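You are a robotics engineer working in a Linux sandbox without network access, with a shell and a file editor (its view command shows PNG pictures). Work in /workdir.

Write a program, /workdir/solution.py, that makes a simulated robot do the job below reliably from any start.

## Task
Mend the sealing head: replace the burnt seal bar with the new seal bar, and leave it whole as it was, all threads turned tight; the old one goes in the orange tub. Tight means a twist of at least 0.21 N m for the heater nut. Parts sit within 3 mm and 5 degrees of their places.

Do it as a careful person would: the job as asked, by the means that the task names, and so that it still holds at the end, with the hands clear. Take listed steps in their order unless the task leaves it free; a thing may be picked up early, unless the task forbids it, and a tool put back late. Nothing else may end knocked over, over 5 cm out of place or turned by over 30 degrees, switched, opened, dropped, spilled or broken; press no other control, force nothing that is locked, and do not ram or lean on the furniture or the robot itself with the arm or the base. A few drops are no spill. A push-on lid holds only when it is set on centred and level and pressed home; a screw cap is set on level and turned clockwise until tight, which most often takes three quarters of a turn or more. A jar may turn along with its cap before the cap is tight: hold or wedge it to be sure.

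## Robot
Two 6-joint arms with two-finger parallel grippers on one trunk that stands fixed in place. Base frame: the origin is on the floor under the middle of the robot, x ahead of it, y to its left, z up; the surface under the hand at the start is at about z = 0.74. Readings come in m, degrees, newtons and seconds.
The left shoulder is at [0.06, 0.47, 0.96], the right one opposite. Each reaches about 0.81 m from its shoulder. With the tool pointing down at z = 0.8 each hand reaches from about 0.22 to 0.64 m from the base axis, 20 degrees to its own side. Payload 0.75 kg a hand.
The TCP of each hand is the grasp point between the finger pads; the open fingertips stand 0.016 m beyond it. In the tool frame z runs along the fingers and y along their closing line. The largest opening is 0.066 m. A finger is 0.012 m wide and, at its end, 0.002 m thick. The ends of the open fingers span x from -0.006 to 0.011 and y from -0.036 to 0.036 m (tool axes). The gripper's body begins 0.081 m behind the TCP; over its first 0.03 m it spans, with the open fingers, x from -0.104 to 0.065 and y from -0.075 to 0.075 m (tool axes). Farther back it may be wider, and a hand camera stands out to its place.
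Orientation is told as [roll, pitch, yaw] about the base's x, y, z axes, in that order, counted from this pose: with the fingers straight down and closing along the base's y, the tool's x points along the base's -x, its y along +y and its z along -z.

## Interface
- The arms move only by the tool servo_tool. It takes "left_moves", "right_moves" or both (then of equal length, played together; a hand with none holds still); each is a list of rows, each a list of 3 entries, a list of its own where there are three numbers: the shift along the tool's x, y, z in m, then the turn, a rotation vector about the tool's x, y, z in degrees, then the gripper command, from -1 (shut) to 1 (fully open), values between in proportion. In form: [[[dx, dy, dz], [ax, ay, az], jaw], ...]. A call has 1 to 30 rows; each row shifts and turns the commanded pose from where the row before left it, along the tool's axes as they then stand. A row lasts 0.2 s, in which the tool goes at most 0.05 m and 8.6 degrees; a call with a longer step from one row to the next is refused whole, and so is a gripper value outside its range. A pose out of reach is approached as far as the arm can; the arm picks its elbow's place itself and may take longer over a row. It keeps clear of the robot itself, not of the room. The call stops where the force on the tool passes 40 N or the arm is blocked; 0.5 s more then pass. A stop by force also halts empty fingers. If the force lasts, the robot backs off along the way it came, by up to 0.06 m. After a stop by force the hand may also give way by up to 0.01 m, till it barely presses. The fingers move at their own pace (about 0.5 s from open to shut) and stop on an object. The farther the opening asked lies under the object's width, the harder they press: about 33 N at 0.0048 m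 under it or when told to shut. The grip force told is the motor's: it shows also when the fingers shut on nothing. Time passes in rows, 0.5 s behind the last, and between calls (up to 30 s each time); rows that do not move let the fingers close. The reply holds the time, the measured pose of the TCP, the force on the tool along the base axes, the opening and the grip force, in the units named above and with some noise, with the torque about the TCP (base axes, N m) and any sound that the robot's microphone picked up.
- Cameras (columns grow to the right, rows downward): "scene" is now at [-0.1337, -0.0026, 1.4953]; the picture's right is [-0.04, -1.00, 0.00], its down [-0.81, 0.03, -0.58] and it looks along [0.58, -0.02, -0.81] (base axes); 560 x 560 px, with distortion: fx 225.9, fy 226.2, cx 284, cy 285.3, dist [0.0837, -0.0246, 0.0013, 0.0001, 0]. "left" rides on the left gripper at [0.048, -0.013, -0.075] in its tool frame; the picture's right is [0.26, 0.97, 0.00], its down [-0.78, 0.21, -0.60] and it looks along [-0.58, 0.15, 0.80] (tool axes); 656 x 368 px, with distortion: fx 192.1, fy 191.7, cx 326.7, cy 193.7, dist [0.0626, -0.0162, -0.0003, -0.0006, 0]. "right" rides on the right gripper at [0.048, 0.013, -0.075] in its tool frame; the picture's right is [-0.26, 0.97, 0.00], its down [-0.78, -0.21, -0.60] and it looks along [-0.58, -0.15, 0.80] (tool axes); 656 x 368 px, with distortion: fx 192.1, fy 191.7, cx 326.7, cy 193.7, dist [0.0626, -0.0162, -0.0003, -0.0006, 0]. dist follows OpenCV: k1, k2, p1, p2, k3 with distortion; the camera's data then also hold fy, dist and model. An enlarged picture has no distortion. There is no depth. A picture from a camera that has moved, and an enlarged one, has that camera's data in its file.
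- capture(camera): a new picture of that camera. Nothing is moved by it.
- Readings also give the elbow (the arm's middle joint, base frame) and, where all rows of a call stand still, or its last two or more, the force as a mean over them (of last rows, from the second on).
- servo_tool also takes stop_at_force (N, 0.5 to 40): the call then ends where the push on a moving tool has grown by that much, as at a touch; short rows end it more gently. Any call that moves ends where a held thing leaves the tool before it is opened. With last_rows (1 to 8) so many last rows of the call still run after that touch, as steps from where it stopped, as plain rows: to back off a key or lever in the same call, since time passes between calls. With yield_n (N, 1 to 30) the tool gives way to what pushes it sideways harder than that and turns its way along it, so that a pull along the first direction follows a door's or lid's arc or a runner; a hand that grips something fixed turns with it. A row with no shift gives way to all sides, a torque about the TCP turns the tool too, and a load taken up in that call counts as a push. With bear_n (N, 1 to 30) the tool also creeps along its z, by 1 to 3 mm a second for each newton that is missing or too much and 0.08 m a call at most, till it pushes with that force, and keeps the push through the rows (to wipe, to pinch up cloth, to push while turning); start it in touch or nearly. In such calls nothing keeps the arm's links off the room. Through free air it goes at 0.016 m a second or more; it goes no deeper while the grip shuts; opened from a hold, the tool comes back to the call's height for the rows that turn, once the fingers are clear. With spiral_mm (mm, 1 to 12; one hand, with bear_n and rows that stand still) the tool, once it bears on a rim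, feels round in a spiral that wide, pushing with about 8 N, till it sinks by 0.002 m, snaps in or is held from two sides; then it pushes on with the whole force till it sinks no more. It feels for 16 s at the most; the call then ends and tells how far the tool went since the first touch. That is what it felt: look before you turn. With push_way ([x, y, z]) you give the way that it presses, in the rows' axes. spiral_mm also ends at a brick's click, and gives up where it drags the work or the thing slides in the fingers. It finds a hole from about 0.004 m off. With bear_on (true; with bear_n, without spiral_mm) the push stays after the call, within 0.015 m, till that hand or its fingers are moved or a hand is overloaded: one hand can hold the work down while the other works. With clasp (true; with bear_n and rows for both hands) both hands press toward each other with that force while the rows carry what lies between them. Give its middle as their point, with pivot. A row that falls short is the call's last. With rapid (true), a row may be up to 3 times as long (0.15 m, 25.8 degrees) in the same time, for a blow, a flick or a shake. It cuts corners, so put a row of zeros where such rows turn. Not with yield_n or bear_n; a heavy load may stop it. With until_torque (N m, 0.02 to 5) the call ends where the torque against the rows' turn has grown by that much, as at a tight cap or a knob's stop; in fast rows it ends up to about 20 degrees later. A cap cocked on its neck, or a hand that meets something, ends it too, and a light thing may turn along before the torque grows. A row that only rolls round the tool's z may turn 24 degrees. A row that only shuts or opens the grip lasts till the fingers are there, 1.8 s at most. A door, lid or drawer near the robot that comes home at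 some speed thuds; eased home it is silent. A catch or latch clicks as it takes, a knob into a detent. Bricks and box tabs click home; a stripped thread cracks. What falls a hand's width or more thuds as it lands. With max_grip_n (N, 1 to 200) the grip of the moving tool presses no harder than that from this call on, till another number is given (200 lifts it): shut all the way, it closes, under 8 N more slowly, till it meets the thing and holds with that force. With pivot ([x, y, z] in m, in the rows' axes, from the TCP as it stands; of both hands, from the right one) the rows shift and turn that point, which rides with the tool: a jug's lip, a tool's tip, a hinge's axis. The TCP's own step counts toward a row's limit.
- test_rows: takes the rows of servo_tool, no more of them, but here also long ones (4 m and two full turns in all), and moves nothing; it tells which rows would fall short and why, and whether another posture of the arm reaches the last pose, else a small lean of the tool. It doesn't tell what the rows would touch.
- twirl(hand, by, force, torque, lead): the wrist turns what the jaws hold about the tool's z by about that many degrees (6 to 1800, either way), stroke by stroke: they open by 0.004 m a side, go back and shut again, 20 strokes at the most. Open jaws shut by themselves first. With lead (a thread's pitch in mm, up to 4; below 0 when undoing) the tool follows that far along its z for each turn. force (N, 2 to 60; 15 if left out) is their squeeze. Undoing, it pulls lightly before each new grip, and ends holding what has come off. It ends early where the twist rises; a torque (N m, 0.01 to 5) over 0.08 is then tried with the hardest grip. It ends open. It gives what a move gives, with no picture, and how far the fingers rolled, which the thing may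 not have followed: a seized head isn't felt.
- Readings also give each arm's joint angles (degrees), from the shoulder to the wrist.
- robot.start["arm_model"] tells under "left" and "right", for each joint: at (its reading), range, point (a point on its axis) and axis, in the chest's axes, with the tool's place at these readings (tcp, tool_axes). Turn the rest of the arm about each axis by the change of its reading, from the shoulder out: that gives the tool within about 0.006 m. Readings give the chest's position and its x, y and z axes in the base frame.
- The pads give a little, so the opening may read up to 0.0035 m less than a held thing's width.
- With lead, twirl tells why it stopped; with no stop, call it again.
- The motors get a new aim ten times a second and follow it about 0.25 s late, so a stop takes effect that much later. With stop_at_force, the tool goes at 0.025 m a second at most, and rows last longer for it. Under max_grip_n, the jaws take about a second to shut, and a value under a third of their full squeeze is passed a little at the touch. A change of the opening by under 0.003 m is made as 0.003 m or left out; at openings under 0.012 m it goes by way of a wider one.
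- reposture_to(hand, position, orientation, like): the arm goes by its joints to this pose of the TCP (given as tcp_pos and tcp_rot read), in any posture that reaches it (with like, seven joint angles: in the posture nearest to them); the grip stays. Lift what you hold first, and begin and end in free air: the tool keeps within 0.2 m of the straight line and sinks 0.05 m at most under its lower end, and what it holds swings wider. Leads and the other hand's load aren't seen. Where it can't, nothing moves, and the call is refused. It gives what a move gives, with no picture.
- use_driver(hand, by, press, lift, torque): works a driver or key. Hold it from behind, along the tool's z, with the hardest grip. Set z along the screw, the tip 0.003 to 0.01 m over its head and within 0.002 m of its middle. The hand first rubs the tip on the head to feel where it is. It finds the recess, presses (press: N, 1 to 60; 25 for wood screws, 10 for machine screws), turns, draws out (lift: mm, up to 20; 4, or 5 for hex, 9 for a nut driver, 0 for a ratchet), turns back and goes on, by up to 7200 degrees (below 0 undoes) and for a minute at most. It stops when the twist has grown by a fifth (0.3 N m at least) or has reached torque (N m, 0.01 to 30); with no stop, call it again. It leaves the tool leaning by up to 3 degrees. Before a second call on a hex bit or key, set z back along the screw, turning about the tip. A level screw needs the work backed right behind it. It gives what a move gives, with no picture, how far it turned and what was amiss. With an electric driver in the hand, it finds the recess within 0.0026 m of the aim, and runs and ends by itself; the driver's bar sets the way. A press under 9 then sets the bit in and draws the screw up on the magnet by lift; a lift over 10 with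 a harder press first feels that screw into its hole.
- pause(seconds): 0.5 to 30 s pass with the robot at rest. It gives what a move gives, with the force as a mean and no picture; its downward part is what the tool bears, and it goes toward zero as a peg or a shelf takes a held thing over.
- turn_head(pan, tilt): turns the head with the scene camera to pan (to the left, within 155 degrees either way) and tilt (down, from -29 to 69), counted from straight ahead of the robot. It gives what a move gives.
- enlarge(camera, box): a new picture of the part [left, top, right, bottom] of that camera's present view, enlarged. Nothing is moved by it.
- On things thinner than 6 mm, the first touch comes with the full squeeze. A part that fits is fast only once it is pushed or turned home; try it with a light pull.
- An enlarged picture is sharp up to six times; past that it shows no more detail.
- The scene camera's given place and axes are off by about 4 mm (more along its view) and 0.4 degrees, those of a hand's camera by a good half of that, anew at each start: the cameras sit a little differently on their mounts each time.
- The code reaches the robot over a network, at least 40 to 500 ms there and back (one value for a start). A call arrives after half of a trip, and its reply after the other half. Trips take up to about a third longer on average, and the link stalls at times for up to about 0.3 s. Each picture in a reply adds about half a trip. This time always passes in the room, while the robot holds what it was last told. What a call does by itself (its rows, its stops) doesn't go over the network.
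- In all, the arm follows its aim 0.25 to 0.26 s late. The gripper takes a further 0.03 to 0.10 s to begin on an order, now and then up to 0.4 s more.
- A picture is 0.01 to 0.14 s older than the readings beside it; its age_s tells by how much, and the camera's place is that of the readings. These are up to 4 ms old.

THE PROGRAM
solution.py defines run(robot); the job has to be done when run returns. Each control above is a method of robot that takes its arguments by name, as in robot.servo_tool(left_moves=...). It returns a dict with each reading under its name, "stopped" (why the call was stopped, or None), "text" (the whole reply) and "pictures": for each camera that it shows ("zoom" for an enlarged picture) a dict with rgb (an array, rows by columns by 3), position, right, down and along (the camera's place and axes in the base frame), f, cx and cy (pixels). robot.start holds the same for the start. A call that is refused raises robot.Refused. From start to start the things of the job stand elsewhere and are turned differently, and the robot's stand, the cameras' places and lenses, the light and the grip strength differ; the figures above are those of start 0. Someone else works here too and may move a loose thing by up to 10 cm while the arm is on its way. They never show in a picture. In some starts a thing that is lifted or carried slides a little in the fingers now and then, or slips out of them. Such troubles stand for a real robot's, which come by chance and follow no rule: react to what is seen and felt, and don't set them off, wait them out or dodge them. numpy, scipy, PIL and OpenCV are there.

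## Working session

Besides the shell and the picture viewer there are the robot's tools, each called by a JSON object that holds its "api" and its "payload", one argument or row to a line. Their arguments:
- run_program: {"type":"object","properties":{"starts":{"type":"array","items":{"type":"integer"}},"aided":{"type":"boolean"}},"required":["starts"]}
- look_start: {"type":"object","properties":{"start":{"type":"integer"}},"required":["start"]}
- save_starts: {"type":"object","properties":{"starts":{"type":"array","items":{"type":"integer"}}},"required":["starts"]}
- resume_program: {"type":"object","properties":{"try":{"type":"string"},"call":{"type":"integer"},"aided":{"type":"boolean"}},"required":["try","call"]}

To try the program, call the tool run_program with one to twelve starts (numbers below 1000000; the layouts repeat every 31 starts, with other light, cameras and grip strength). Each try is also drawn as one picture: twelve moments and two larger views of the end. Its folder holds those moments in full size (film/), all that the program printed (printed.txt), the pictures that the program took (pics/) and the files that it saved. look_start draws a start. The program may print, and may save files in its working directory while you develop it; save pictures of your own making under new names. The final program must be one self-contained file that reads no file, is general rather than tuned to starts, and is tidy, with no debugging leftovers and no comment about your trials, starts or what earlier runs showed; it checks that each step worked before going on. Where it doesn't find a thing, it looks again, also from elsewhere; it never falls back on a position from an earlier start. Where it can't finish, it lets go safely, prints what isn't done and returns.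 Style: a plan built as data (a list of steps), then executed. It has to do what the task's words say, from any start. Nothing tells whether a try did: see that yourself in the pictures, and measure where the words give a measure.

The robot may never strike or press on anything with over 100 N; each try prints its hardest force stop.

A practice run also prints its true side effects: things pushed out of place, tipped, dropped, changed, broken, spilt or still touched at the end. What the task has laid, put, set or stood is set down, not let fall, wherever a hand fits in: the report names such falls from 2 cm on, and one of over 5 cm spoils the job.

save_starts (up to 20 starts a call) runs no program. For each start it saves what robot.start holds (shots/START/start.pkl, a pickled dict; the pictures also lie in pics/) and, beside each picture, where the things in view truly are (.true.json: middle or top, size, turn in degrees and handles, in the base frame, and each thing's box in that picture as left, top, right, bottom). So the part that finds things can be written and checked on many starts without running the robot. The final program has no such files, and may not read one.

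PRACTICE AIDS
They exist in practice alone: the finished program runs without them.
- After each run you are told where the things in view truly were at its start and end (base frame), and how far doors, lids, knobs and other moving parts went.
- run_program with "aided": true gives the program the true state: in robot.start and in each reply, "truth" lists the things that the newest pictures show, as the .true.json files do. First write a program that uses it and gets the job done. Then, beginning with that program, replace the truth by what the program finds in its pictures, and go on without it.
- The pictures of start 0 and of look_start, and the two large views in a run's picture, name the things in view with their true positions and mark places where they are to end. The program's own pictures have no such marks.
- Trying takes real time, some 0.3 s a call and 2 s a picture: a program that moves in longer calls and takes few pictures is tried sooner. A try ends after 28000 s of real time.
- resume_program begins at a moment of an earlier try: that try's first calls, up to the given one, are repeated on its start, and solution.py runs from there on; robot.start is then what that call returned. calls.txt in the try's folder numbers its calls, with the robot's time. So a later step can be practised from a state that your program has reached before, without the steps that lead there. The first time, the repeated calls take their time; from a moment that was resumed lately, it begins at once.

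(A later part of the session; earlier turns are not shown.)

```bash
cd /workdir; cat src/e_survey.py src/f_job.py
```

```text
# ---------------------------------------------------------------- the table from above

def disc(cells):
    return cv2.getStructuringElement(cv2.MORPH_ELLIPSE, (cells, cells))


class Survey:
    """A map of the table, made of three enlarged pictures of the scene camera."""
    CELL, FAR, LEFT = 0.002, 0.74, 0.56
    STRIPS = np.array([-0.36, 0.0, 0.36])

    def __init__(self, views):
        self.views = views
        y, x = np.meshgrid(np.arange(self.LEFT, -self.LEFT, -self.CELL), np.arange(self.FAR, 0.16, -self.CELL))
        self.points = np.dstack([x, y, np.full_like(x, TABLE)])
        colour = np.choose(np.abs(y[..., None] - self.STRIPS).argmin(-1)[..., None], [
            sample(view.channel("any"), view.pixels(apply(inv(view.pose), self.points))) for view in views])
        self.colour = colour = cv2.GaussianBlur(colour, (0, 0), 1.0)
        tint = -colour[..., 1:].mean(-1)
        usual = np.median(tint[tint > 0.06])
        green = (tint > 0.3 * usual) & (colour[..., 1] < -0.1 * usual)
        self.green = cv2.morphologyEx(green.astype(np.uint8), cv2.MORPH_OPEN, disc(5))
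        self.top = cv2.fillConvexPoly(np.zeros_like(self.green), cv2.convexHull(cv2.findNonZero(self.green)), 1)
        slope = norm(np.dstack(np.gradient(colour * [0.5, 1, 1], axis=(0, 1))))
        even = cv2.morphologyEx(((slope < 0.012) & (self.green < self.top)).astype(np.uint8), cv2.MORPH_OPEN, disc(5))
        _, labels, stats, _ = cv2.connectedComponentsWithStats(even)
        board = even & (stats[labels, cv2.CC_STAT_AREA] > 0.03 / self.CELL ** 2)
        self.ground = self.green | board
        self.room = self.distances(self.ground)

    def distances(self, mask):
        return cv2.distanceTransform(np.pad(mask, 1), cv2.DIST_L2, 5)[1:-1, 1:-1] * self.CELL

    def cells(self, points):
        return ([self.LEFT, self.FAR] - np.asarray(points)[..., 1::-1]) / self.CELL

    def read(self, layer, points):
        return sample(layer, self.cells(points))[..., 0]

    def view_of(self, T):
        return self.views[np.abs(T[1, 3] - self.STRIPS).argmin()]

    def along_rays(self, points, z):
        """The points at height z that the scene camera sees in the same place."""
        eye = self.views[0].pose[:3, 3]
        return eye + (points - eye) * (z - eye[2]) / (points[..., 2:] - eye[2])

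    def blurred(self, mask, width):
        return cv2.GaussianBlur(mask.astype(np.float32), (0, 0), width / self.CELL)

    def cover(self, points):
        """The cells that a thing with these corners hides, with a margin."""
        hull = cv2.convexHull(self.cells(self.along_rays(points, TABLE)).astype(np.int32))
        return cv2.dilate(cv2.fillConvexPoly(np.zeros_like(self.top), hull, 1), disc(13)) > 0

    def patches(self, thing, skipped):
        """For each cell: how much of the thing's colour lies about it."""
        share = self.blurred(thing.colour(*cv2.split(self.colour)) & (self.ground < self.top) & ~skipped, thing.patch)
        return share * (self.blurred(self.ground, 0.03) > 0.3) if thing.alone else share

    def changes(self, thing, skipped):
        """For each cell: how much has changed about it since the thing was lost, above all to its colour."""
        changed = (norm(self.colour - thing.before) > 0.15) & (self.top > 0) & ~skipped
        changed = cv2.morphologyEx(changed.astype(np.uint8), cv2.MORPH_OPEN, disc(3))
        return self.blurred(changed * (0.6 + 0.4 * thing.colour(*cv2.split(self.colour))), thing.patch)

    def refine(self, T, solids):
        """The best pose on the table close to T, and the share of the outline that shows there."""
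        T, score = search(self.view_of(T), T, solids, [0.01, 0.01, 0.001, 0.01, 0.01, 0.3], 0.015, SMALL_TWISTS, 2)
        return level(*T[:2, 3], TABLE, yaw_of(T)), score

    def find(self, thing, solids, patches):
        """The poses at which a thing may lie, and their ratings: its outline is tried on the best patches."""
        found = []
        places = self.along_rays(self.points, TABLE + corners_of(solids)[:, 2].max() / 2)
        for _ in range(6):
            peak = np.unravel_index(patches.argmax(), patches.shape)
            if patches[peak] < 0.12:
                break
            T = level(*places[peak][:2], TABLE)
            rough = [level(*self.along_rays(guess[:3, 3], TABLE), yaw_of(guess))
                     for guess in guesses(self.view_of(T), T, solids, 0.015 + 0.6 * thing.length, thing.twists())]
            T, score = best(self.refine(T, solids) for T in rough)
            if thing.repeats == 1:
                T, score = best([(T, score), self.refine(T @ level(0, 0, 0, np.pi), solids)])
            found.append((T, score + patches[peak] / 2))
            patches[norm(places - places[peak]) < 0.02 + thing.length] = 0
        return found

    def relief(self, solids):
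        """For each cell: how high these solids reach over it or close by."""
        layer = np.zeros(self.top.shape, np.float32)
        for points in sorted((solid.points for solid in solids), key=lambda points: points[:, 2].max()):
            cv2.fillConvexPoly(layer, cv2.convexHull(self.cells(points).round().astype(np.int32)), points[:, 2].max())
        return cv2.dilate(layer, disc(3))

    def clearance(self, corners):
        """How far each cell is from all that stands on the green, but for the thing with these corners."""
        return self.distances(self.green | (self.distances(self.top) < 0.01) | self.cover(corners))


# ---------------------------------------------------------------- looking

WORKPLACE = np.array([0.36, 0.0])
WIDE, NARROW = 0.17, 0.05


def grip_on(T, height, yaw=0.0):
    return T @ level(0, 0, height, yaw) @ pose(R=DOWN)


def search_widely(view, poses, solids, twists):
    """The best fit about any of these poses; if that is poor, the thing may be leaning on something."""
    slack = [0.02, 0.02, 0.01, 6 * DEG, 6 * DEG, 15 * DEG]
    results = [search(view, T, solids, slack, WIDE, twists) for T in poses]
    if best(results)[1] < 0.55:
        tips = np.array([(0, 0, 0), (22, 0, 0), (-22, 0, 0), (0, 14, 0), (0, -14, 0)]) * DEG
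        twists = np.union1d(twists.round(3), (np.arange(-40, 41, 10) * DEG).round(3))
        results += [search(view, T @ pose(R=turn(tip)), solids, slack, WIDE, twists) for T in poses for tip in tips]
    return best(results)


class Job:
    """The robot and what it knows of the table."""

    def __init__(self, robot):
        self.robot, self.reading = robot, robot.start
        self.arms = {side: Arm(self, side) for side in ("left", "right")}
        self.lens = View(robot.start["pictures"]["scene"])
        self.things = make_things()
        self.head, self.tub = self.things["head"], self.things["tub"]
        self.chart, self.charted, self.clutter, self.home = None, False, False, None
        self.aspect = np.pi / 2

    def call(self, name, **arguments):
        reply = getattr(self.robot, name)(**arguments)
        if "left_tcp_pos" in reply:
            self.reading = reply
        return reply

    def enlarge(self, camera, lens, points, margin):
        uv = lens.pixels(apply(inv(lens.pose), points))
        lo = np.clip(uv.min(0) - margin, 0, lens.size - 30)
        hi = np.clip(uv.max(0) + margin, lo + 30, lens.size)
        reply = self.call("enlarge", camera=camera, box=[int(k) for k in (*lo, *hi)])
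        return View(reply["pictures"]["zoom"])

    def solids(self, thing, doubtful=None):
        """A thing's shape; for the head, with the parts that are in it now, of which a doubtful one only hides."""
        if thing is not self.head:
            return thing.solids
        parts = [solid for part in self.things.values() if part.fitted for solid in placed(
            part.solids, raised(pose(part.seat), part.rise), seen=not part.close_fit and part is not doubtful)]
        return CARRIER + parts + ([] if self.things["heater block"].fitted else POCKET)

    def corners(self, thing):
        return apply(thing.pose, corners_of(self.solids(thing)))

    def seat(self, part):
        return self.head.pose @ pose(part.seat)

    def nearest_arm(self, *poses):
        return min(self.arms.values(), key=lambda arm: max(map(arm.distance, poses)))

    def stand_back(self, arm):
        """Take the hand to its own side, out of the scene camera's view and the other arm's way."""
        rest = grip_on(level(0.28, 0.44 * np.sign(arm.chain.shoulder[1]), TABLE), 0.21)
        T = arm.pose()
        if norm(T[:2, 3] - rest[:2, 3]) > 0.04 or T[2, 3] < rest[2, 3] - 0.04:
            if T[2, 3] < TABLE + 0.12:
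                arm.move(backed(T, TABLE + 0.13 - T[2, 3]), 0.015)
            arm.move(rest, 0.045)

    def make_way_for(self, arm):
        for other in self.arms.values():
            if other is not arm:
                self.stand_back(other)

    def survey(self):
        """Map the table, unless nothing has been moved since the last map."""
        if self.charted:
            return
        for arm in self.arms.values():
            self.stand_back(arm)
        self.chart = Survey([self.enlarge("scene", self.lens, box(0.29, (y - 0.2, y + 0.2), (TABLE, TABLE + 0.05))
                                          + [0.46, 0, 0], 4) for y in Survey.STRIPS])
        self.locate(self.head)
        self.locate(self.tub)
        self.charted = True

    def covered(self, things):
        return np.any([self.chart.cover(self.corners(thing)) for thing in things] + [self.chart.top < 0], 0)

    def lose(self, thing):
        """From now on the thing is to be sought where it was, and wherever the map has changed."""
        place = self.chart.cover(thing.corners(self.seat(thing) if thing.fitted else thing.pose))
        thing.before = np.where(place[..., None], np.inf, self.chart.colour)

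    def locate(self, thing):
        """Find a thing in the map. What a hand has measured stays, unless the thing has moved."""
        others = [other for other in self.things.values() if other is not thing and other.pose is not None]
        if thing.before is None:
            patches = self.chart.patches(thing, self.covered(others) | self.clutter & thing.alone)
        else:
            patches = self.chart.changes(thing, self.covered([other for other in others if other.alone]))
        found = sorted(((thing.pose, rating + 0.15) if thing.lies_at(T) else (T, rating) for T, rating in
                        self.chart.find(thing, self.solids(thing), patches)), key=lambda result: -result[1])
        T = best([(thing.pose, thing.rating)] + found)[0]
        if T is None or thing.before is not None:
            self.seek(thing, [T for T, _ in found if self.nearest_arm(T).distance(T) < 0.68][:3])
        elif T is not thing.pose:
            thing.place(T @ thing.lean)

    def seek(self, thing, places):
        """Look for a thing at these places with a hand camera, each time from the other side than before."""
        results = [(None, 0.45)]
        for T in places:
            on_head = thing.alone and self.near_head(T[:2, 3])
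            heights = (0, 0.022, 0.042, 0.064) if on_head else (0,)
            spots = self.chart.along_rays(T[:3, 3], TABLE + np.array(heights)[:, None])
            arm, self.aspect = self.nearest_arm(pose(spots.mean(0))), -self.aspect
            x, y, _ = spots.mean(0) - arm.chain.shoulder
            self.make_way_for(arm)
            arm.opening = 0.066
            arm.move(grip_on(level(*spots.mean(0), np.arctan2(y, x) + self.aspect), 0.135) @ pose((-0.035, 0, 0)))
            if on_head:
                with suppress(Trouble):
                    self.look_at_head(arm, WIDE)
            results.append(self.examine(arm, thing, [level(*spot, yaw_of(T)) for spot in spots]))
            if results[-1][1] > 0.65:
                break
        T = best(results)[0]
        if T is None:
            raise Trouble(f"the {thing.name} is not to be seen")
        thing.place(T)
        thing.before = None

    def near_head(self, points):
        return norm(points - self.head.pose[:2, 3]).min() < 0.17

    def picture(self, arm, poses, solids, spread):
        """A hand camera's view of the solids at these poses, past the part in that hand."""
        corners = corners_of([solid for solid in solids if solid.channel])
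        view = arm.view(np.vstack([apply(T, corners) for T in poses]), 8 + 190 * spread)
        if arm.load:
            view.screens += placed(arm.load.solids, inv(view.pose) @ arm.carried())
        return view

    def examine(self, arm, thing, poses):
        """How a thing lies near one of these poses, on any of its faces; and the rating of that."""
        view, results = self.picture(arm, poses, thing.solids, WIDE), []
        for face in thing.faces:
            lean = thing.rolled(face * DEG)
            T, score = search_widely(view, poses, placed(self.solids(thing), lean, True), np.arange(-90, 90, 10) * DEG)
            if thing.telltale and face == 0:
                score += 0.6 * (fit(view, T, thing.telltale, [0.0005] * 3 + [0.01] * 3, (3, 3))[1] - 0.45)
            results.append((T @ lean, score))
        return best(results)

    def look_at(self, arm, thing, spread):
        """Measure a thing that lies loose."""
        solids = placed(thing.solids, thing.lean, seen=True)
        view = self.picture(arm, [thing.pose], solids, spread)
        if spread > NARROW:
            T, score = search_widely(view, [thing.pose], solids, thing.twists(10))
        else:
            T, score = search(view, thing.pose, solids, [0.005] * 3 + [6 * DEG] * 3, spread)
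        if score < 0.35:
            self.lose(thing)
            raise Trouble(f"the {thing.name} is not where it was")
        thing.place(T @ thing.lean)

    def look_at_head(self, arm, spread, doubtful=None):
        """Measure the head. As it stands level on the table, it also shows the errors of the arm's readings."""
        old, tight = self.head.pose, arm.sighted
        solids = self.solids(self.head, doubtful)
        view = self.picture(arm, [old], solids, spread)
        T, score = search(view, old, solids, [0.02, 0.02, 0.006, 2 * DEG, 2 * DEG, 10 * DEG] + PLAY, spread,
                          SMALL_TWISTS)
        if score < 0.5 or not tight:
            other, better = search(view, old, solids, [0.03, 0.03, 0.015, 6 * DEG, 6 * DEG, 15 * DEG] + PLAY, WIDE,
                                   np.arange(-8, 9, 4) * DEG)
            if better > score + 0.1 * tight - 0.05:
                T, score, tight = other, better, False
        if score < 0.35:
            raise Trouble("the head is not where it was")
        seen, q, before = inv(arm.pose()) @ T, arm.joints(), arm.offsets
        give = np.array([0.05, 0.05, 0.5] if arm.sighted else [0.007, 0.007, 0.5 * DEG])

        def head(x):
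            return level(*(old[:2, 3] + x[6:8]), TABLE, yaw_of(old) + x[8])

        def misses(x):
            return np.r_[gap(arm.chain.fk(q + x[:6]) @ seen, head(x)) / ([3e-4] * 3 + [0.004] * 3),
                         (x[:6] - before) / ((0.5 if tight else 2.5) * DEG), x[6:] / give]

        x = least_squares(misses, np.r_[before, 0, 0, 0]).x
        arm.offsets, arm.sighted, self.head.pose = x[:6], True, head(x)

    def look_at_seat(self, arm, part):
        """Measure how a part sits in the head: its pose against its seat."""
        self.look_at_head(arm, WIDE, part)
        seat, spread = raised(self.seat(part), part.rise), 0.08
        slack = [0.001, 0.001, 0.008, DEG, DEG, DEG] if part.thread else [0.002, 0.002, 0.003] + [4 * DEG] * 3
        T, score = search(self.picture(arm, [seat], part.solids, spread), seat, part.solids, slack, spread)
        if score < 0.35:
            raise Trouble(f"the {part.name} does not show in its place")
        return inv(self.seat(part)) @ T

    def look_at_load(self, arm):
        """Measure how the held part sits between the fingers."""
        tool, solids = arm.pose(), placed(arm.load.solids, arm.held, seen=True)
        view = arm.view(apply(tool, corners_of(solids)), 22)
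        slack = [0.006, 0.002, 0.006, 0.4 * DEG, (4 if arm.load.thread else 8) * DEG, 0.4 * DEG]
        T, score = search(view, tool, solids, slack, 0.08)
        for pitch in np.array([10, -10, 20, -20]) * DEG:
            if score < 0.55:
                T, score = best([(T, score), search(view, tool @ pose(R=turn([0, pitch, 0])), solids, slack, 0.08)])
        if score < 0.35:
            raise Trouble(f"the {arm.load.name} does not show in the hand")
        arm.held = inv(tool) @ T @ arm.held
```

```bash
cd /workdir; cat src/g_moves.py
```

```text
# ---------------------------------------------------------------- handling

LONGEST = 0.583          # the arm's span, shoulder to wrist, at which it still works well
LOW, CARRYING = 0.045, 0.095     # a part's underside at these heights clears the tub, and the head
TIP, NOD = 47 * DEG, 15 * DEG    # the tool's lean when it tips a fallen part over, and back when it takes it
CLEARANCE = 0.0096       # of the open fingers around a part, both sides together
STROKE, PITCH = 330 * DEG, 0.00125
RUN_DOWN = 1950 * DEG    # from the top of its thread, a nut surely turns this far before it bears
SNUG, FIRM, TIGHT = 0.15, 0.25, 0.34     # N m, as read with the wrist's own friction


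def grasp_for(arm, poses, height, yaws=(0, np.pi), longest=LONGEST, nod=0.0, hindrance=lambda G: 0):
    """The tool's pose on a thing that is to be held at all these poses: upright, or leaning to reach."""
    def cost(option):
        yaw, pitch, roll = option
        G = grip_on(np.eye(4), height, yaw) @ pose(R=turn([roll, pitch, 0]))
        excess = 40 * max(0, max(arm.chain.span(T @ G) for T in poses) - longest) + 100 * hindrance(G)
        return excess + abs(pitch - nod) + 3 * abs(roll) + 0.3 * abs(np.sin(yaw - yaws[0])), G

    def handiness(option):
        return option[0] + 0.05 * sum(arm.chain.posture(T @ option[1])[5] ** 2 for T in poses)

    leans = [(pitch * DEG, roll * DEG) for pitch in range(-36, 37, 3) for roll in (0, -8, 8)]
    return min((min((cost((yaw, *lean)) for lean in leans), key=lambda option: option[0]) for yaw in yaws),
               key=handiness)[1]


def close_in(arm, target, look, distances=(0.085, 0.03)):
    """Go to the pose that `target` gives, looking from each of two distances on the way."""
    for distance, spread in zip(distances, (WIDE, NARROW)):
        arm.move(backed(target(), distance))
        look(spread)
    arm.move(backed(target(), 0.021), 0.01)
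    arm.settle(backed(target(), 0.021), 0.002, 0.004)
    arm.move(target(), 0.008)
    if (inv(arm.pose()) @ target())[2, 3] > 0.007:
        raise Trouble("the fingers have met something")
    arm.settle(target(), 0.001)


def close_in_on_seat(job, arm, part, G):
    job.make_way_for(arm)
    arm.opening = part.width + CLEARANCE
    close_in(arm, lambda: raised(job.seat(part), part.rise) @ G, lambda spread: job.look_at_head(arm, spread),
             (0.15 - part.seat[2] - part.grip, max(0.03, 0.1 - part.seat[2] - part.grip)))


def check_width(arm, width, name, margin=0.003):
    if abs(arm.width() - width) > margin:
        raise Trouble(f"the {name} is not between the fingers")


def take_hold(arm, part, T):
    """Shut the fingers on the part that lies at T, which squares it up and centres it between them."""
    held = inv(arm.pose()) @ T
    line = held[1, :3]
    axis = line * ([1, 1, 0] if part.thread and abs(line[2]) < 0.7 else np.abs(line) == np.abs(line).max())
    held = pose(R=turn(np.cross(held[:3, :3] @ axis / norm(axis), [0, 1, 0]))) @ held
    ys = part.corners(held)[:, 1]
    arm.grip(0)
    check_width(arm, np.ptp(ys), part.name, 0.003 if part.fitted else 0.012)
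    arm.held, arm.gauge = pose((0, -(ys.min() + ys.max()) / 2, 0)) @ held, arm.width()


def rise_to(arm, height):
    """Raise the held part straight up to this height over the table."""
    for _ in range(2):
        rest = TABLE + height - arm.load.lowest(arm.carried())
        if rest > 0.006:
            arm.move(raised(arm.pose(), rest), 0.005)


def lift(job, arm, part):
    """Raise the gripped part till it is free, and see how it sits in the hand."""
    job.lose(part)
    arm.load, part.fitted, part.rise, part.pose = part, False, 0.0, None
    rise_to(arm, CARRYING if job.near_head(arm.carried()[:2, 3]) else LOW)
    check_width(arm, arm.gauge, part.name, 0.012)
    arm.gauge = arm.width()
    job.look_at_load(arm)


def way_up(T):
    """Which way round its x a part at T has to be tipped to get upright; 0 if it would settle so by itself."""
    roll = roll_of(T) / DEG
    return 0 if abs(roll) < 48 else 1 if -135 < roll < 0 else -1


def pick_from_table(job, arm, part):
    """Take a loose part, clear of the head and the tub; one that has fallen over, best by its ends."""
    short, way = part.length < 0.032, way_up(part.lean)
    yaws, nod = np.arange(0, 360, 15 if part.thread else 90 if short else 180) * DEG, 0.0
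    if way and short:
        yaws, nod = np.array([way * 90, 0, 180]) * DEG, NOD
    relief = job.chart.relief(placed(job.solids(job.head), job.head.pose) + placed(TUB, job.tub.pose))

    def opening(G):
        return min(0.066, np.ptp(part.corners(inv(G) @ part.lean)[:, 1]) + 0.018)

    def hindrance(G):
        points = apply(part.pose @ G, hand(opening(G)))
        return max(0, np.max(job.chart.read(relief, points[None]) - points[:, 2]))

    G = grasp_for(arm, [part.pose], part.grip, yaws, nod=nod, hindrance=hindrance)
    job.make_way_for(arm)
    arm.opening = opening(G)
    close_in(arm, lambda: part.pose @ G, lambda spread: job.look_at(arm, part, spread))
    take_hold(arm, part, part.pose @ part.lean)
    lift(job, arm, part)


def pick_from_head(job, arm, part):
    """Take a part out of the head, if a light pull shows it to be free."""
    close_in_on_seat(job, arm, part, grasp_for(arm, [job.seat(part)], part.grip))
    take_hold(arm, part, raised(job.seat(part), part.rise))
    start = arm.pose()
    arm.move(raised(start, 0.016), 0.004, free=False)
    if arm.pose()[2, 3] < start[2, 3] + 0.006:
        part.rise /= 2
        raise Trouble(f"the {part.name} is stuck in the head")
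    lift(job, arm, part)


def strain(arm, T):
    """How awkward it is to hold the load at T: by a twisted or folded wrist, or a long span."""
    tool = T @ inv(arm.held)
    bend, twist = arm.chain.posture(tool)[4:]
    return abs(twist) + 30 * max(0, abs(bend - 70 * DEG) - 40 * DEG) + 100 * max(0, arm.chain.span(tool) - LONGEST)


def handiest(arm, T):
    return min(T, T @ level(0, 0, 0, np.pi), key=lambda T: strain(arm, T))


def stance(arm):
    """How the held part is to meet the table: level, or tipped so as to sink a face nearer to upright."""
    hanging = pose(R=DOWN) @ arm.held
    if not way_up(hanging):
        return pose()
    lean = pose(R=turn([roll_of(hanging) + way_up(hanging) * TIP, 0, 0]))
    return raised(lean, -arm.load.lowest(lean))


def free_spot(job, arm, partner=None):
    """A pose for the held part on open ground: handy for this arm, or else within a partner's reach as well."""
    chart, lean, options = job.chart, stance(arm), []
    points, body = chart.points[::3, ::3], apply(lean @ inv(arm.held), BODY)
    needs = [((x, 0, 0), 0) for x in np.linspace(-1, 1, 5) * arm.load.length] + [(p, 0.03) for p in body if p[2] < 0.05]
    reach, distance = norm(points[..., :2] - arm.chain.shoulder[:2]), norm(points[..., :2] - WORKPLACE)
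    excess = [reach - 0.46, 0.3 - reach, points[..., 0] - 0.47, 0.2 - distance]
    if partner:
        excess = [reach - 0.58, norm(points[..., :2] - partner.chain.shoulder[:2]) - 0.58]
    for yaw in np.arange(0, 360, 30) * DEG:
        room = np.min([chart.read(chart.room, points + turn([0, 0, yaw]) @ p) + spare for p, spare in needs], 0)
        cost = (distance + 4 * np.maximum(0, excess).sum(0)
                + 12 * np.maximum(0, 0.05 - room) + 60 * np.maximum(0, 0.034 - room))
        x, y, _ = points[np.unravel_index(cost.argmin(), cost.shape)]
        on_board = not chart.green[tuple(chart.cells([x, y]).round().astype(int)[::-1])]
        T = level(x, y, TABLE + 0.008 * on_board, yaw) @ lean
        options.append((cost.min() + 0.01 * strain(arm, T), T))
    return min(options, key=lambda option: option[0])[1]


def check_load(arm):
    check_width(arm, arm.gauge, arm.load.name)


def carry_over(job, arm, T):
    """Bring the held part over T, high enough to pass the head if that is in the way."""
    rise_to(arm, CARRYING if job.near_head(np.linspace(arm.carried()[:2, 3], T[:2, 3], 20)) else LOW)
    arm.move(raised(T, max(0.03, arm.load.lowest(arm.carried()) - arm.load.lowest(T))) @ inv(arm.held), 0.025)
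    check_load(arm)


def release(arm):
    arm.grip(min(0.066, arm.width() + CLEARANCE))
    arm.load = None


def set_down(job, arm, T):
    """Stand the held part at T, and see that it stays there."""
    part, job.charted = arm.load, False
    carry_over(job, arm, T)
    with suppress(Trouble):
        job.look_at_load(arm)
    arm.move(raised(T, -0.004) @ inv(arm.held), 0.012, free=False)
    check_load(arm)
    if part.lowest(arm.carried()) > part.lowest(T) + 0.013:
        job.chart.room[job.chart.cover(part.corners(T))] = 0
        raise Trouble(f"something lies under the {part.name}")
    part.place(arm.carried())
    release(arm)
    arm.move(backed(arm.pose(), 0.035), 0.01)
    if tilt_of(T) > 10 * DEG:
        return job.seek(part, [part.pose])
    part.lean, part.before = pose(), None
    job.look_at(arm, part, WIDE)


def sits_square(arm):
    """Whether the held part is fit to be put into the head."""
    return (tilt_of(pose(R=DOWN) @ arm.held) < 6 * DEG and abs(arm.held[0, 3]) < 0.005
            and abs(arm.held[2, 3] - arm.load.grip) < 0.0065 and abs(arm.gauge - arm.load.width) < 0.003)


def way_in(job, arm):
    """The turn of the held part in its seat.

    A nut tips easily about the fingers' closing line. That line is laid along the arm, the way
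    that the hand is pushed when it meets something.
    """
    part, seat = arm.load, job.seat(arm.load)
    if not part.thread:
        return inv(seat) @ handiest(arm, seat)

    def cost(twist):
        tool = seat @ twist @ inv(arm.held)
        return abs(np.cos(arm.chain.posture(tool)[5])) - tool[:2, 0] @ (seat - job.head.pose)[:2, 3]

    return min((level(0, 0, 0, yaw) for yaw in np.arange(0, 360, 10) * DEG), key=cost)


def vantage(arm, tool):
    """A pose beside this one, from which the camera sees past the held part to what lies under the tool."""
    if arm.load.thread:
        return tool @ pose((-0.033, 0, 0))
    return min((tool @ pose((0.025, side * 0.6 * arm.load.length, 0)) for side in (-1, 1)), key=arm.chain.span)


def insert(job, arm):
    """Lower the held part into its place in the head, and let it go once it is seen to be there."""
    part, twist = arm.load, way_in(job, arm)

    def tool(height):
        return job.seat(part) @ twist @ pose((0, 0, height)) @ inv(arm.held)

    def height(along=0.0):
        return apply(arm.carried(), [along, 0, 0])[2] - job.seat(part)[2, 3]

    def look():
        """Measure afresh how high the part's higher end stands over its seat."""
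        check_load(arm)
        job.look_at_load(arm)
        if part.close_fit:
            job.look_at_head(arm, NARROW)
        return max(height(-part.length), height(part.length))

    for _ in range(4):
        carry_over(job, arm, vantage(arm, tool(0)) @ arm.held)
        job.look_at_head(arm, WIDE)
        arm.move(tool(part.entry + 0.008), 0.01)
        look()
        if not sits_square(arm):
            break
        arm.settle(tool(part.entry + 0.005), 0.0005)
        arm.move(tool(part.entry - 0.007), 0.003, free=False)
        if look() > part.entry - 0.003:
            arm.feel_in()
            if look() > part.entry - 0.003:
                continue
        if part.close_fit:
            arm.wiggle()
        else:
            arm.move(raised(arm.pose(), part.thread - 0.003 - height()), 0.004, free=False)
        if (height() + look()) / 2 < part.thread + (0.0015 if part.close_fit else 0.0035):
            release(arm)
            part.fitted, part.rise, part.before, job.charted = True, part.thread, None, False
            return arm.move(backed(arm.pose(), 0.03), 0.008)
    raise Trouble(f"the {part.name} does not go in")


def centre_on(job, arm, nut):
    """Bring the open fingers round a nut on its stud, so that it lies on the wrist's axis."""
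    sits = job.look_at_seat(arm, nut)
    nut.rise = np.clip((nut.rise + sits[2, 3]) / 2, 0, nut.thread)
    x, y, _ = apply(job.seat(nut), sits[:3, 3])
    target = grip_on(level(x, y, job.seat(nut)[2, 3]), turning_height(nut), yaw_of(arm.pose()) + np.pi)
    arm.settle(target, 0.0008, 0.0015, 3)
    arm.relax()


def turning_height(nut):
    """The grasp point's height over the seat, at which the fingertips clear the block's top plate."""
    return 0.0245 + 0.6 * nut.rise


def wind_back(job, arm, nut, to):
    arm.relax()
    arm.roll(to, nut.width + CLEARANCE, until_torque=0.3)
    centre_on(job, arm, nut)


def reach_for(job, nut):
    """Bring the nearer hand round a nut on its stud; return that arm."""
    arm = job.nearest_arm(job.seat(nut))
    close_in_on_seat(job, arm, nut, grasp_for(arm, [job.seat(nut)], turning_height(nut) - nut.rise))
    job.charted = False
    return arm


def spin(job, arm, nut, angle):
    """Turn a nut by strokes of the wrist: anticlockwise for an angle over 0, else only till it bears."""
    strokes = int(abs(angle) / STROKE) + 1
    half, lead = angle / strokes / 2, PITCH * angle / strokes / (2 * np.pi)
    for _ in range(strokes):
        wind_back(job, arm, nut, -half)
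        free = arm.roll(half, 0, 0.002 - lead, **({"until_torque": SNUG} if angle < 0 else {}))
        check_width(arm, nut.width, nut.name)
        nut.rise, nut.to_go = np.clip(nut.rise + lead, 0, nut.thread), nut.to_go + 2 * half
        if angle < 0 and not free:
            return


def twist(job, arm, nut, torque):
    """Turn a nut clockwise till it resists with this torque, or stays firm under slipping fingers.

    Return the angle that this took.
    """
    felt, angle = [0, 0, 0], 0
    for _ in range(4):
        wind_back(job, arm, nut, STROKE / 2)
        arm.grip(0)
        check_width(arm, nut.width, nut.name)
        end = angle + STROKE - 20 * DEG
        while angle < end:
            step = (20 if max(felt[-2:]) < 0.11 else 6) * DEG
            arm.play([((0, 0, 0), (0, 0, step))])
            felt.append(arm.get("wrist_torque")[2])
            angle += step
            if np.mean(felt[-3:]) > torque or np.count_nonzero(np.array(felt) > FIRM) > 12:
                return angle
    let_go_of(job, arm, nut)
    raise Setback(f"the {nut.name} does not get tight")


def let_go_of(job, arm, nut):
    """Open the fingers, see how high the nut stands on its stud, and draw the hand back."""
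    arm.relax()
    release(arm)
    nut.rise = np.clip(job.look_at_seat(arm, nut)[2, 3], 0, nut.thread)
    arm.move(backed(arm.pose(), 0.025), 0.008)


def drag_head(job, goal):
    """Slide the head over the table by its heater block, bearing part of its weight."""
    block = job.things["heater block"]
    arm = job.nearest_arm(job.head.pose, goal)
    G = grasp_for(arm, [job.seat(block), goal @ pose(block.seat)], block.grip + 0.002, longest=0.57)
    close_in_on_seat(job, arm, block, G)
    job.home, job.charted = job.head.pose if job.home is None else job.home, False
    arm.grip(0)
    check_width(arm, block.width, block.name)
    held, rest = inv(arm.pose()) @ job.head.pose, (goal - job.head.pose)[:2, 3]
    arm.move(goal @ inv(held), 0.008, free=False, force=(*13 * rest / norm(rest), 8))
    T = arm.pose() @ held
    job.head.pose = level(*T[:2, 3], TABLE, yaw_of(T))
    arm.relax()
    release(arm)
    arm.move(backed(arm.pose(), 0.05), 0.01)
    job.look_at_head(arm, WIDE)
```

```bash
cd /workdir; cat src/h_plan.py; cat dev/ds.py; cat dev/hook.py
```

```text
# ---------------------------------------------------------------- steps

def measure_cameras(job):
    """The fingertips in each hand camera's picture show how that camera sits on its mount."""
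    for arm in job.arms.values():
        job.stand_back(arm)
        tips = fingertips(arm.width())
        view = arm.view(apply(arm.pose(), np.vstack([solid.points[:4] for solid in tips])), 45)
        view.screens = []
        T, score = fit(view, arm.pose(), tips, [0.004] * 6, (30, 20, 12, 6, 3, 3))
        if score < 0.4:
            raise Trouble(f"the {arm.side} fingertips do not show")
        arm.mount_shift = inv(T) @ arm.pose() @ arm.mount_shift


def clear_workplace(job, bar):
    job.survey()
    job.locate(bar)
    if job.clutter is False:
        job.clutter = (job.chart.ground == 0) & ~job.covered([job.head, job.tub, bar])
    if norm(bar.pose[:2, 3] - WORKPLACE) < 0.16:
        lay_aside(job, fetch(job, bar))


def overreach(job, T):
    """By how much the head at T is too far for easy work.

    Each nut needs one arm upright over it, and the bar needs both; but the arm by the tub may lean.
    """
    nuts = [T @ pose((x, 0, 0)) for x in (-STUD_X, STUD_X)]
    ways = [job.nearest_arm(nut).distance(nut) for nut in nuts] + [job.arms["left"].distance(T)]
    leaning = job.arms["right"].distance(T)
    return max(0, max(ways) - 0.552) + 0.4 * max(0, leaning - 0.552)


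def draw_near(job):
    job.survey()
    start, chart = job.head.pose, job.chart
    if overreach(job, start) < 0.015:
        return
    clearance, inland = chart.clearance(job.corners(job.head)), chart.distances(chart.top)
    foot = apply(start, [[x, y, 0] for x in np.linspace(-0.085, 0.085, 9) for y in (-0.048, 0.048)])

    def cost(T):
        shift = T[:3, 3] - start[:3, 3]
        room = chart.read(clearance, foot + np.linspace(0.2, 1, 9)[:, None, None] * shift).min()
        edge = chart.read(inland, T[None, None, :3, 3]).min()
        return 0.08 * norm(shift) + overreach(job, T) + 3 * max(0, 0.015 - room) + 1.5 * max(0, 0.062 - edge)

    goal = min((level(*(WORKPLACE + [dx, dy]), TABLE, yaw_of(start)) for dx in np.arange(-0.06, 0.06, 0.005)
                for dy in np.arange(-0.05, 0.051, 0.005)), key=cost)
    drag_head(job, goal)
    if overreach(job, job.head.pose) > overreach(job, goal) + 0.02:
        raise Trouble("the head is not yet within reach")


def fetch(job, part, arm=None):
    """Get a part from wherever it is now into this hand, or else the nearer one; return that arm."""
    job.survey()
    if part.fitted:
        arm = arm or job.nearest_arm(job.seat(part))
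        pick_from_head(job, arm, part)
        return arm
    job.locate(part)
    nearest = job.nearest_arm(part.pose)
    arm = arm or nearest
    if arm is not nearest and arm.distance(part.pose) > 0.65:
        pick_from_table(job, nearest, part)
        lay_aside(job, nearest, arm)
        job.survey()
    pick_from_table(job, arm, part)
    return arm


def lay_aside(job, arm, partner=None):
    set_down(job, arm, free_spot(job, arm, partner))


def undo(job, nut):
    if not nut.fitted or nut.rise > nut.thread - 0.002:
        return
    arm = reach_for(job, nut)
    spin(job, arm, nut, 2 * np.pi * ((nut.thread - nut.rise) / PITCH + 1.5))
    let_go_of(job, arm, nut)
    if nut.rise < nut.thread - 0.003:
        raise Trouble(f"the {nut.name} is still on its thread")
    nut.rise = nut.thread


def take_off(job, part):
    if part.thread:
        undo(job, part)
    if part.fitted or part.before is not None or job.near_head(part.pose[:2, 3]):
        roomy = job.nearest_arm(job.tub.pose)
        choose = part.fitted and not part.thread and roomy.distance(job.head.pose) < 0.572
        lay_aside(job, fetch(job, part, roomy if choose else None))


def scrap(job, part):
    job.survey()
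    if part.pose is not None and np.all(np.abs((inv(job.tub.pose) @ part.pose)[:2, 3]) < (0.068, 0.048)) \
            and part.pose[2, 3] < TABLE + 0.015:
        return
    arm = fetch(job, part, job.nearest_arm(job.tub.pose))
    carry_over(job, arm, handiest(arm, job.tub.pose))
    job.look_at(arm, job.tub, WIDE)
    set_down(job, arm, handiest(arm, at_height(job.tub.pose, TABLE + 0.003)))


def put_on(job, part):
    arm = fetch(job, part, job.nearest_arm(job.seat(part)) if part.thread else None)
    for _ in range(4):
        if not sits_square(arm):
            lay_aside(job, arm)
            arm = fetch(job, part, arm)
    insert(job, arm)
    sits = job.look_at_seat(arm, part)
    if norm(sits[:3, 3] - [0, 0, part.thread]) > 0.003 or norm(rotvec(sits)) > 4 * DEG:
        raise Trouble(f"the {part.name} sits askew")
    part.to_go = RUN_DOWN


def inspect(job, part):
    """From across the head, see that a part sits level and right down in its place."""
    arm = job.nearest_arm(job.head.pose)
    job.make_way_for(arm)
    arm.opening = 0.066
    across = [grip_on(job.head.pose, 0.12, side * np.pi / 2) @ pose((0.02, 0, 0)) for side in (-1, 1)]
    arm.move(at_height(arm.pose(), max(arm.pose()[2, 3], TABLE + 0.12)))
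    arm.move(min(across, key=arm.chain.span))
    sits = job.look_at_seat(arm, part)
    if sits[2, 3] > 0.003 or abs(rotvec(sits)[1]) > 2 * DEG:
        raise Setback(f"the {part.name} does not sit right down")


def run_down(job, nut):
    """Screw a nut down to just over the block, which would rock on the bar under a single nut."""
    arm = reach_for(job, nut)
    spin(job, arm, nut, -nut.to_go)
    let_go_of(job, arm, nut)
    if nut.rise > nut.thread - 0.001:
        raise Setback(f"the {nut.name} does not take its thread")
    if nut.rise > 0.004:
        nut.to_go = 2 * np.pi * (nut.rise - 0.002) / PITCH
        raise Trouble(f"the {nut.name} has not come down")


def level_block(job, nut):
    """Turn a nut till the block rocks up against the other one, and back till it lies flat again."""
    arm = reach_for(job, nut)
    twist(job, arm, nut, SNUG)
    spin(job, arm, nut, 110 * DEG)
    let_go_of(job, arm, nut)


def tighten(job, nut):
    """Turn a nut tight; tell whether it was tight already."""
    arm = reach_for(job, nut)
    angle = twist(job, arm, nut, TIGHT)
    let_go_of(job, arm, nut)
    return angle < 45 * DEG


def try_nuts(job, *nuts):
    if not any(tighten(job, nut) for nut in 2 * nuts):
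        raise Trouble("the nuts do not stay tight")
    if max(nut.rise for nut in nuts) > 0.004:
        raise Setback("a nut has jammed on its way down")


def push_back(job):
    def astray():
        job.survey()
        return 0 if job.home is None else norm(job.head.pose[:2, 3] - job.home[:2, 3])

    if astray() > 0.02:
        drag_head(job, job.home)
    if astray() > 0.03:
        raise Trouble("the head is not yet at its place")


GET_READY = [
    ("measure the hand cameras", measure_cameras),
    ("clear the workplace", clear_workplace, "new bar"),
    ("draw the head between the arms", draw_near),
]
MEND = [
    ("undo the left nut", undo, "left nut"),
    ("take off the left nut", take_off, "left nut"),
    ("undo the right nut", undo, "right nut"),
    ("take off the right nut", take_off, "right nut"),
    ("lift off the heater block", take_off, "heater block"),
    ("put the burnt bar in the tub", scrap, "burnt bar"),
    ("lay in the new bar", put_on, "new bar"),
    ("set the heater block back", put_on, "heater block"),
    ("see that the block lies flat", inspect, "heater block"),
    ("set the right nut on its stud", put_on, "right nut"),
    ("run the right nut down", run_down, "right nut"),
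    ("set the left nut on its stud", put_on, "left nut"),
    ("run the left nut down", run_down, "left nut"),
    ("level the heater block", level_block, "left nut"),
    ("tighten the right nut", tighten, "right nut"),
    ("tighten the left nut", tighten, "left nut"),
    ("try both nuts once more", try_nuts, "right nut", "left nut"),
    ("see that the block still lies flat", inspect, "heater block"),
    ("push the head back to its place", push_back),
]
PLAN = GET_READY + MEND


# ---------------------------------------------------------------- running the plan

def recover(job):
    """After a trouble: note what has slipped out, set down or let go of all else, and get the hands clear."""
    job.charted = False
    for arm in job.arms.values():
        if arm.load and arm.width() < 0.012:
            arm.load = None
        if arm.load:
            arm.gauge = arm.width()
            lay_aside(job, arm)
        elif arm.opening == 0:
            arm.relax()
            release(arm)
        job.stand_back(arm)


def attempt(job, action, *things):
    """Do a step, trying again after a trouble; tell whether it got done."""
    for count in range(10):
        try:
            if count:
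                recover(job)
                job.survey()
            action(job, *things)
            return True
        except (Trouble, job.robot.Refused, ValueError, IndexError, cv2.error) as trouble:
            print(f"  trouble: {trouble}")
    return False


def run(robot):
    job, number, setbacks = Job(robot), 0, 0
    while number < len(PLAN) and setbacks < 4:
        words, action, *names = PLAN[number]
        print(words)
        try:
            if not attempt(job, action, *[job.things[name] for name in names]):
                break
            number += 1
        except Setback as setback:
            print(f"  setback: {setback}")
            number, setbacks = len(GET_READY), setbacks + 1
    attempt(job, recover)
    left = [step[0] for step in PLAN[number:]]
    print("Not done: " + "; ".join(left) if left else "The sealing head is mended.")
"""dropped-part samples"""
import sys,re;sys.path.insert(0,'/workdir/dev')
from hook import *
from mont import mont
exec(build())
me=sys.modules[__name__].__dict__
def gather():
    out=[]
    for d in sorted(glob.glob('/workdir/runs/04[01]_*')):
        S=pickle.load(open(d+'/samples.pkl','rb'));L=pickle.load(open(d+'/log.pkl','rb'))[1]
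        calls=[int(m.group(1)) for l in open(d+'/printed.txt') if l.startswith('DROP') and 'no pick' not in l and (m:=re.search(r':(\d+)\]$',l.strip()))]
        for s,n in zip(S,calls):
            s['id']=d.split('start')[1]+':%d'%n
            if L[n-1][2].get('truth') and len(s['views'])==5 and s['t'] and s['t']['centre'][2]>.7: out.append(s)
    pickle.dump(out,open('/tmp/ds.pkl','wb'));return out
def view(r):
    v=View.__new__(View);v.rgb=r['rgb'];v.size=np.array(v.rgb.shape[1::-1]);v.pose=r['pose'];v.f=r['f'];v.centre=r['centre'];v.dist=None;v.channels={};v.screens=[Solid(p) for p in r['screens']];return v
DS=pickle.load(open('/tmp/ds.pkl','rb')) if os.path.exists('/tmp/ds.pkl') else gather()
def crop(s,k,r=.05,im=None,z=1):
    v=view(s['views'][k]);c=apply(inv(v.pose),np.array(s['t']['centre'])+s['views'][k]['delta']);u=(v.pixels(c)*z).astype(int);R=int(r/c[2]*v.f[0]*z)
    return np.pad(v.rgb if im is None else im,((R+300,R+300),(R+300,R+300),(0,0)))[u[1]+300:u[1]+300+2*R,u[0]+300:u[0]+300+2*R]
if __name__=='__main__':
    import collections;print(collections.Counter(s['name'] for s in DS))
    for key,f in(('nut','a'),('new bar','b')):
        X=[(i,s) for i,s in enumerate(DS) if key in s['name']]
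        mont([crop(s,1,.035 if key=='nut' else .05) for i,s in X],f+'.png',9,210,210,['%d %s t%d'%(i,s['id'],s['t']['tilt']) for i,s in X])
"""dev harness: builds the solution from src/, logs calls, replays, draws fits"""
import time,glob,os,sys,pickle,json,numpy as np,cv2
np.set_printoptions(precision=2,suppress=True,linewidth=200)
def build(): return ''.join(open(f).read() for f in sorted(glob.glob('/workdir/src/[a-z]_*.py')))
class Tap:
    def __init__(s,robot,run=None,n=0):
        s.robot=robot;s.Refused=getattr(robot,'Refused',Exception);s.log=[];s.old=[];s.truth={};s.t0=time.time();s.cap=2600;s.views={}
        if run:
            d=sorted(glob.glob(f'/workdir/runs/{run}*'))[0];s.start,L=pickle.load(open(d+'/log.pkl','rb'));s.old=L[:n]
            s.out=sys.stdout
            if robot is not None: sys.stdout=open(os.devnull,'w')
        else: s.start=robot.start
        s.note(s.start)
    def note(s,r):
        seen={}
        for t in r.get('truth',[]):
            if 'centre' in t: seen.setdefault(t['name'],[]).append(t)
        s.truth.update(seen)
    def live(s): return len(s.log)>=len(s.old)
    def __getattr__(s,name):
        def f(**kw):
            i=len(s.log)
            if i>s.cap or time.time()-s.t0>7000: raise SystemExit('harness limit')
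            if i<len(s.old):
                e=s.old[i]
                if i==len(s.old)-1 or e[0]!=name: sys.stdout=s.out
                assert e[0]==name,(i,e[0],name);r=e[2]
                if isinstance(r,str): s.log.append(e);raise s.Refused(r)
            else:
                try: r=getattr(s.robot,name)(**kw)
                except s.Refused as x: s.log.append((name,kw,str(x)));print('REFUSED',name,x);raise
                if r.get('stopped'): print('  felt' if 'spiral_mm' in kw else '  stop',i+1,r['stopped'])
                odd=[k+':'+str(v) for k,v in r.items() if not k.startswith(('left','right','chest','head','stopped','text','time_s','truth','pictures')) and 'times' not in k and 'stops' not in k]
                if odd: print('  felt' if 'spiral_mm' in kw else '  sound',i+1,odd)
            s.log.append((name,kw,r));s.note(r);return r
        return f
    def save(s): pickle.dump((s.start,s.log),open('log.pkl','wb'));pickle.dump(s.views,open('views.pkl','wb'))
def draw(g,view,T,solids,k=1.5):
    im=cv2.resize(view.rgb,None,fx=k,fy=k,interpolation=cv2.INTER_CUBIC)
    for s,P,uv,n,w in g['outline'](view,g['inv'](view.pose)@T,solids,6.):
        d,st=g['edges'](view.channel(s.channel),uv,n,3)
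        for u,a,b in zip(uv,d,st):
            cv2.circle(im,(int((u[0]+.5)*k*16-8),int((u[1]+.5)*k*16-8)),18,(0,0,255) if b>.07 and abs(a)<1.5 else (255,0,255),-1,cv2.LINE_AA,4)
    return im
def watch(g,tap,pics=True):
    old=g['search']
    def search(view,T,solids,*a,**k):
        R,sc=old(view,T,solids,*a,**k);d=g['inv'](T)@R
        print('  fit',len(tap.log),'%.2f'%sc,d[:3,3]*1000,np.degrees(g['rotvec'](d)))
        if pics and tap.live(): cv2.imwrite('v%03d.jpg'%len(tap.log),draw(g,view,R,solids)[...,::-1])
        return R,sc
    g['search']=search
def show(tap,arm,tag='',T=None,g=None):
    r=arm.job.reading;h=arm.side
    e='' if T is None else 'err %s'%(g['gap'](arm.pose(),T)*np.r_[[1000]*3,[57.3]*3])
    print(tag,len(tap.log),'p',arm.pose()[:3,3]*1000,e,'q6',r[h+'_joint angles'][6],'F',r[h+'_contact_force'],'Tz',r[h+'_wrist_torque'][2],'w',r[h+'_grip_width'],r[h+'_grasp_force'])
def tr(tap,*names):
    print('   true',[(n[:10],t['centre'],t['yaw'],t['tilt']) for n in names for t in tap.truth.get(n,[])])

NAMES={'head':'head carrier','tub':'orange tub','heater block':'heater block','burnt bar':'burnt seal bar','new bar':'new seal bar','left nut':'heater nut','right nut':'heater nut'}
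def instrument(g,tap,pics=True):
    """verbose dev prints around the solution's own functions"""
    Job,Arm=g['Job'],g['Arm'];inv=g['inv'];K=np.r_[[1000]*3,[57.3]*3];st={}
    old=g['search']
    def search(view,T,solids,*a,**k):
        R,sc=old(view,T,solids,*a,**k)
        if sc>=st.get('sc',-1) or st.get('view') is not view: st.update(view=view,R=R,sc=sc,solids=solids,T=T)
        return R,sc
    g['search']=search
    def wrap(cls,name,after):
        f=getattr(cls,name)
        def w(self,*a,**k):
            try: return f(self,*a,**k)
            finally: after(self,*a,**k)
        setattr(cls,name,w)
    def fitline(tag):
        d=inv(st['T'])@st['R'];print('  %d %s %.2f'%(len(tap.log),tag,st['sc']),(d[:3,3]*1000).round(1),np.degrees(g['rotvec'](d)).round(1))
        tap.views[len(tap.log)]=dict(tag=tag,cam=st['view'].pose,size=st['view'].size,T=st['T'],R=st['R'],sc=st['sc'],solids=[(s.points,s.channel,s.weight,s.planes is not None) for s in st['solids']],screens=[s.points for s in st['view'].screens])
        if pics and tap.live(): cv2.imwrite('v%03d.jpg'%len(tap.log),draw(g,st['view'],st['R'],st['solids'],1.2)[...,::-1])
    wrap(Job,'look_at',lambda j,a,t,s:fitline('see '+t.name))
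    wrap(Job,'look_at_head',lambda j,a,s,d=None:fitline('see head'))
    wrap(Job,'look_at_seat',lambda j,a,t:(fitline('seat '+t.name+' rise %.1f'%(t.rise*1000)),t.thread and print('      in hand',((inv(a.pose())@st['R'])[:3,3]*1000).round(1))))
    def ld(j,a): fitline('load');print('      held',(a.held[:3,3]*1000).round(1),'tilt %.1f'%(g['tilt_of'](g['pose'](R=g['DOWN'])@a.held)*57.3))
    wrap(Job,'look_at_load',ld)
    ex=Job.examine
    def examine(j,a,t,poses):
        T,sc=ex(j,a,t,poses);st.update(R=T,T=poses[0],sc=sc,solids=t.solids);fitline('examine '+t.name)
        print('      at',(g['apply'](T,[0,0,t.height/2])*1000).round(),'roll %.0f yaw %.0f'%(g['roll_of'](T)*57.3,g['yaw_of'](T)*57.3),'|| true',[([round(1000*c) for c in x['centre']],x['yaw'],x['tilt']) for x in tap.truth.get(NAMES[t.name],[])]);return T,sc
    Job.examine=examine
    wrap(Arm,'feel_in',lambda a:print('  %d feel_in'%len(tap.log),(a.pose()[:3,3]*1000).round(1),'F',a.get('contact_force').round()))
    wrap(Job,'locate',lambda j,t:print('  %d locate'%len(tap.log),t.name,st.get('found'),None if t.pose is None else (t.pose[:3,3]*1000).round()))
    fd=g['Survey'].find
    def find(s,*a): r=fd(s,*a);st['found']=[(round(float(x[1]),2),(x[0][:2,3]*1000).round().astype(int).tolist()) for x in sorted(r,key=lambda x:-x[1])[:3]];return r
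    g['Survey'].find=find
    def mv(tag):
        def f(a,T,*r,**k):
            print('  %d %s %s'%(len(tap.log),a.side[0],tag+('!' if k.get('free') is False else '')),(a.pose()[:3,3]*1000).round(),'e',(g['gap'](a.pose(),T)*K).round(1),'F',a.get('contact_force').round(),'w',a.width())
        return f
    tw=g['twist']
    def twist(job,arm,nut,torque):
        n=len(tap.log)
        try: a=tw(job,arm,nut,torque);print('      twist angle %.0f'%(a*57.3));return a
        finally: print('      felt',' '.join('%d'%round(100*r[arm.side+'_wrist_torque'][2]) for nm,kw,r in tap.log[n:] if nm=='servo_tool' and len(kw[arm.side+'_moves'])==1 and kw[arm.side+'_moves'][0][2]==-1 and kw[arm.side+'_moves'][0][1][2]>0),'| grip',arm.get('grasp_force'),[r['sound'] for nm,kw,r in tap.log[n:] if not isinstance(r,str) and r.get('sound')])
    g['twist']=twist
    wrap(Arm,'wiggle',lambda a,*r,**k:print('  %d wiggle'%len(tap.log),(a.pose()[:3,3]*1000).round(1),'F',a.get('contact_force').round()));wrap(Arm,'anchor',lambda a:print('  %d anchor'%len(tap.log),a.side,a.anchored));wrap(Arm,'move',mv('mv'));wrap(Arm,'settle',mv('st'))
    wrap(Arm,'roll',lambda a,to,op,*r,**k:op==0 and print('  %d %s roll'%(len(tap.log),a.side[0]),(a.pose()[:3,3]*1000).round(1),'q6 %.0f'%(a.joints()[5]*57.3),'F',a.get('contact_force').round(),'Tz',a.get('wrist_torque')[2],'w',a.width(),a.job.reading.get('sound','')))
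ARM=['command','anchored','opening','offsets','lags','mount','mount_shift','sighted','held','gauge'];THING=['rise','fitted','pose','to_go','lean','before']
def snapshot(job):
    import copy
    return copy.deepcopy(dict(arms={k:({n:getattr(a,n) for n in ARM},a.load and a.load.name) for k,a in job.arms.items()},
        things={k:{n:v for n,v in vars(t).items() if n in THING or n in('tight','spot')} for k,t in job.things.items()},
        job={n:v for n,v in vars(job).items() if n not in('robot','arms','lens','things','head','tub','chart','charted')}))
def restore(job,S):
    for k,(d,load) in S['arms'].items(): vars(job.arms[k]).update(d);job.arms[k].load=load and job.things[load]
    for k,d in S['things'].items(): vars(job.things[k]).update(d)
    vars(job).update(S['job'])
    for t in job.things.values():
        if t.lean is None: t.lean=np.eye(4)
def main(g,robot,run=None,step=0,last=99,pics=True):
    tap=Tap(robot);C={};plan=list(g['PLAN'])
    if run:
        d=sorted(glob.glob(f'/workdir/runs/{run}*'))[0];C={k:v for k,v in pickle.load(open(d+'/ck.pkl','rb')).items() if k<=step}
        tap.start,L=pickle.load(open(d+'/log.pkl','rb'));tap.log=[(a,b,c if isinstance(c,str) else {k:v for k,v in c.items() if k!='pictures'}) for a,b,c in L[:C[step][0]]]
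        init=g['Job'].__init__
        def i2(s,r): init(s,r);restore(s,C[step][1])
        g['Job'].__init__=i2
        plan[step]=(plan[step][0],lambda job,*a,f=plan[step][1]:(job.chart or not any(x.load for x in job.arms.values()) and job.survey(),f(job,*a)),*plan[step][2:])
    begun=[]
    def tagged(k,action):
        first=[1]
        def f(job,*a):
            if k<step and not begun: return
            begun.append(1)
            if k>last: raise SystemExit
            if first: first.pop();C[k]=(len(tap.log),snapshot(job));print(' [step %d call %d t %s]'%(k,len(tap.log),job.reading['time_s']))
            try: action(job,*a)
            except (ValueError,IndexError,cv2.error):
                import traceback;print('EXC',traceback.format_exc()[-140:].replace('\n',' '));print(traceback.format_exc());raise
            if k==last: C[k+1]=(len(tap.log),snapshot(job));print(' [step %d call %d]'%(k+1,len(tap.log)))
        return f
    g['PLAN'][:]=[(w,tagged(k,a),*n) for k,(w,a,*n) in enumerate(plan)]
    instrument(g,tap,pics)
    import io,traceback
    class Tee:
        def __init__(s): s.f=open('trace.txt','w');s.o=sys.stdout;s.buf=''
        def write(s,t):
            s.f.write(t);s.buf+=t
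            while '\n' in s.buf:
                l,s.buf=s.buf.split('\n',1)
                if l.startswith(('  trouble','  setback','Not done','The seal','REFUSED','  stop','EXC','  sound','DROP')): s.o.write('%s [%d:%d]\n'%(l[:150],max(C) if C else 0,len(tap.log)))
        def flush(s): s.f.flush()
    sys.stdout=tee=Tee()
    try: g['run0'](tap)
    except SystemExit as x: print('  stop harness',x) if x.args else 0
    except Exception: print('EXC',traceback.format_exc()[-140:].replace('\n',' '));print(traceback.format_exc())
    finally: sys.stdout=tee.o;tee.f.close();tap.save();pickle.dump(C,open('ck.pkl','wb'));print('calls',len(tap.log),'real %.0f'%(time.time()-tap.t0))
```

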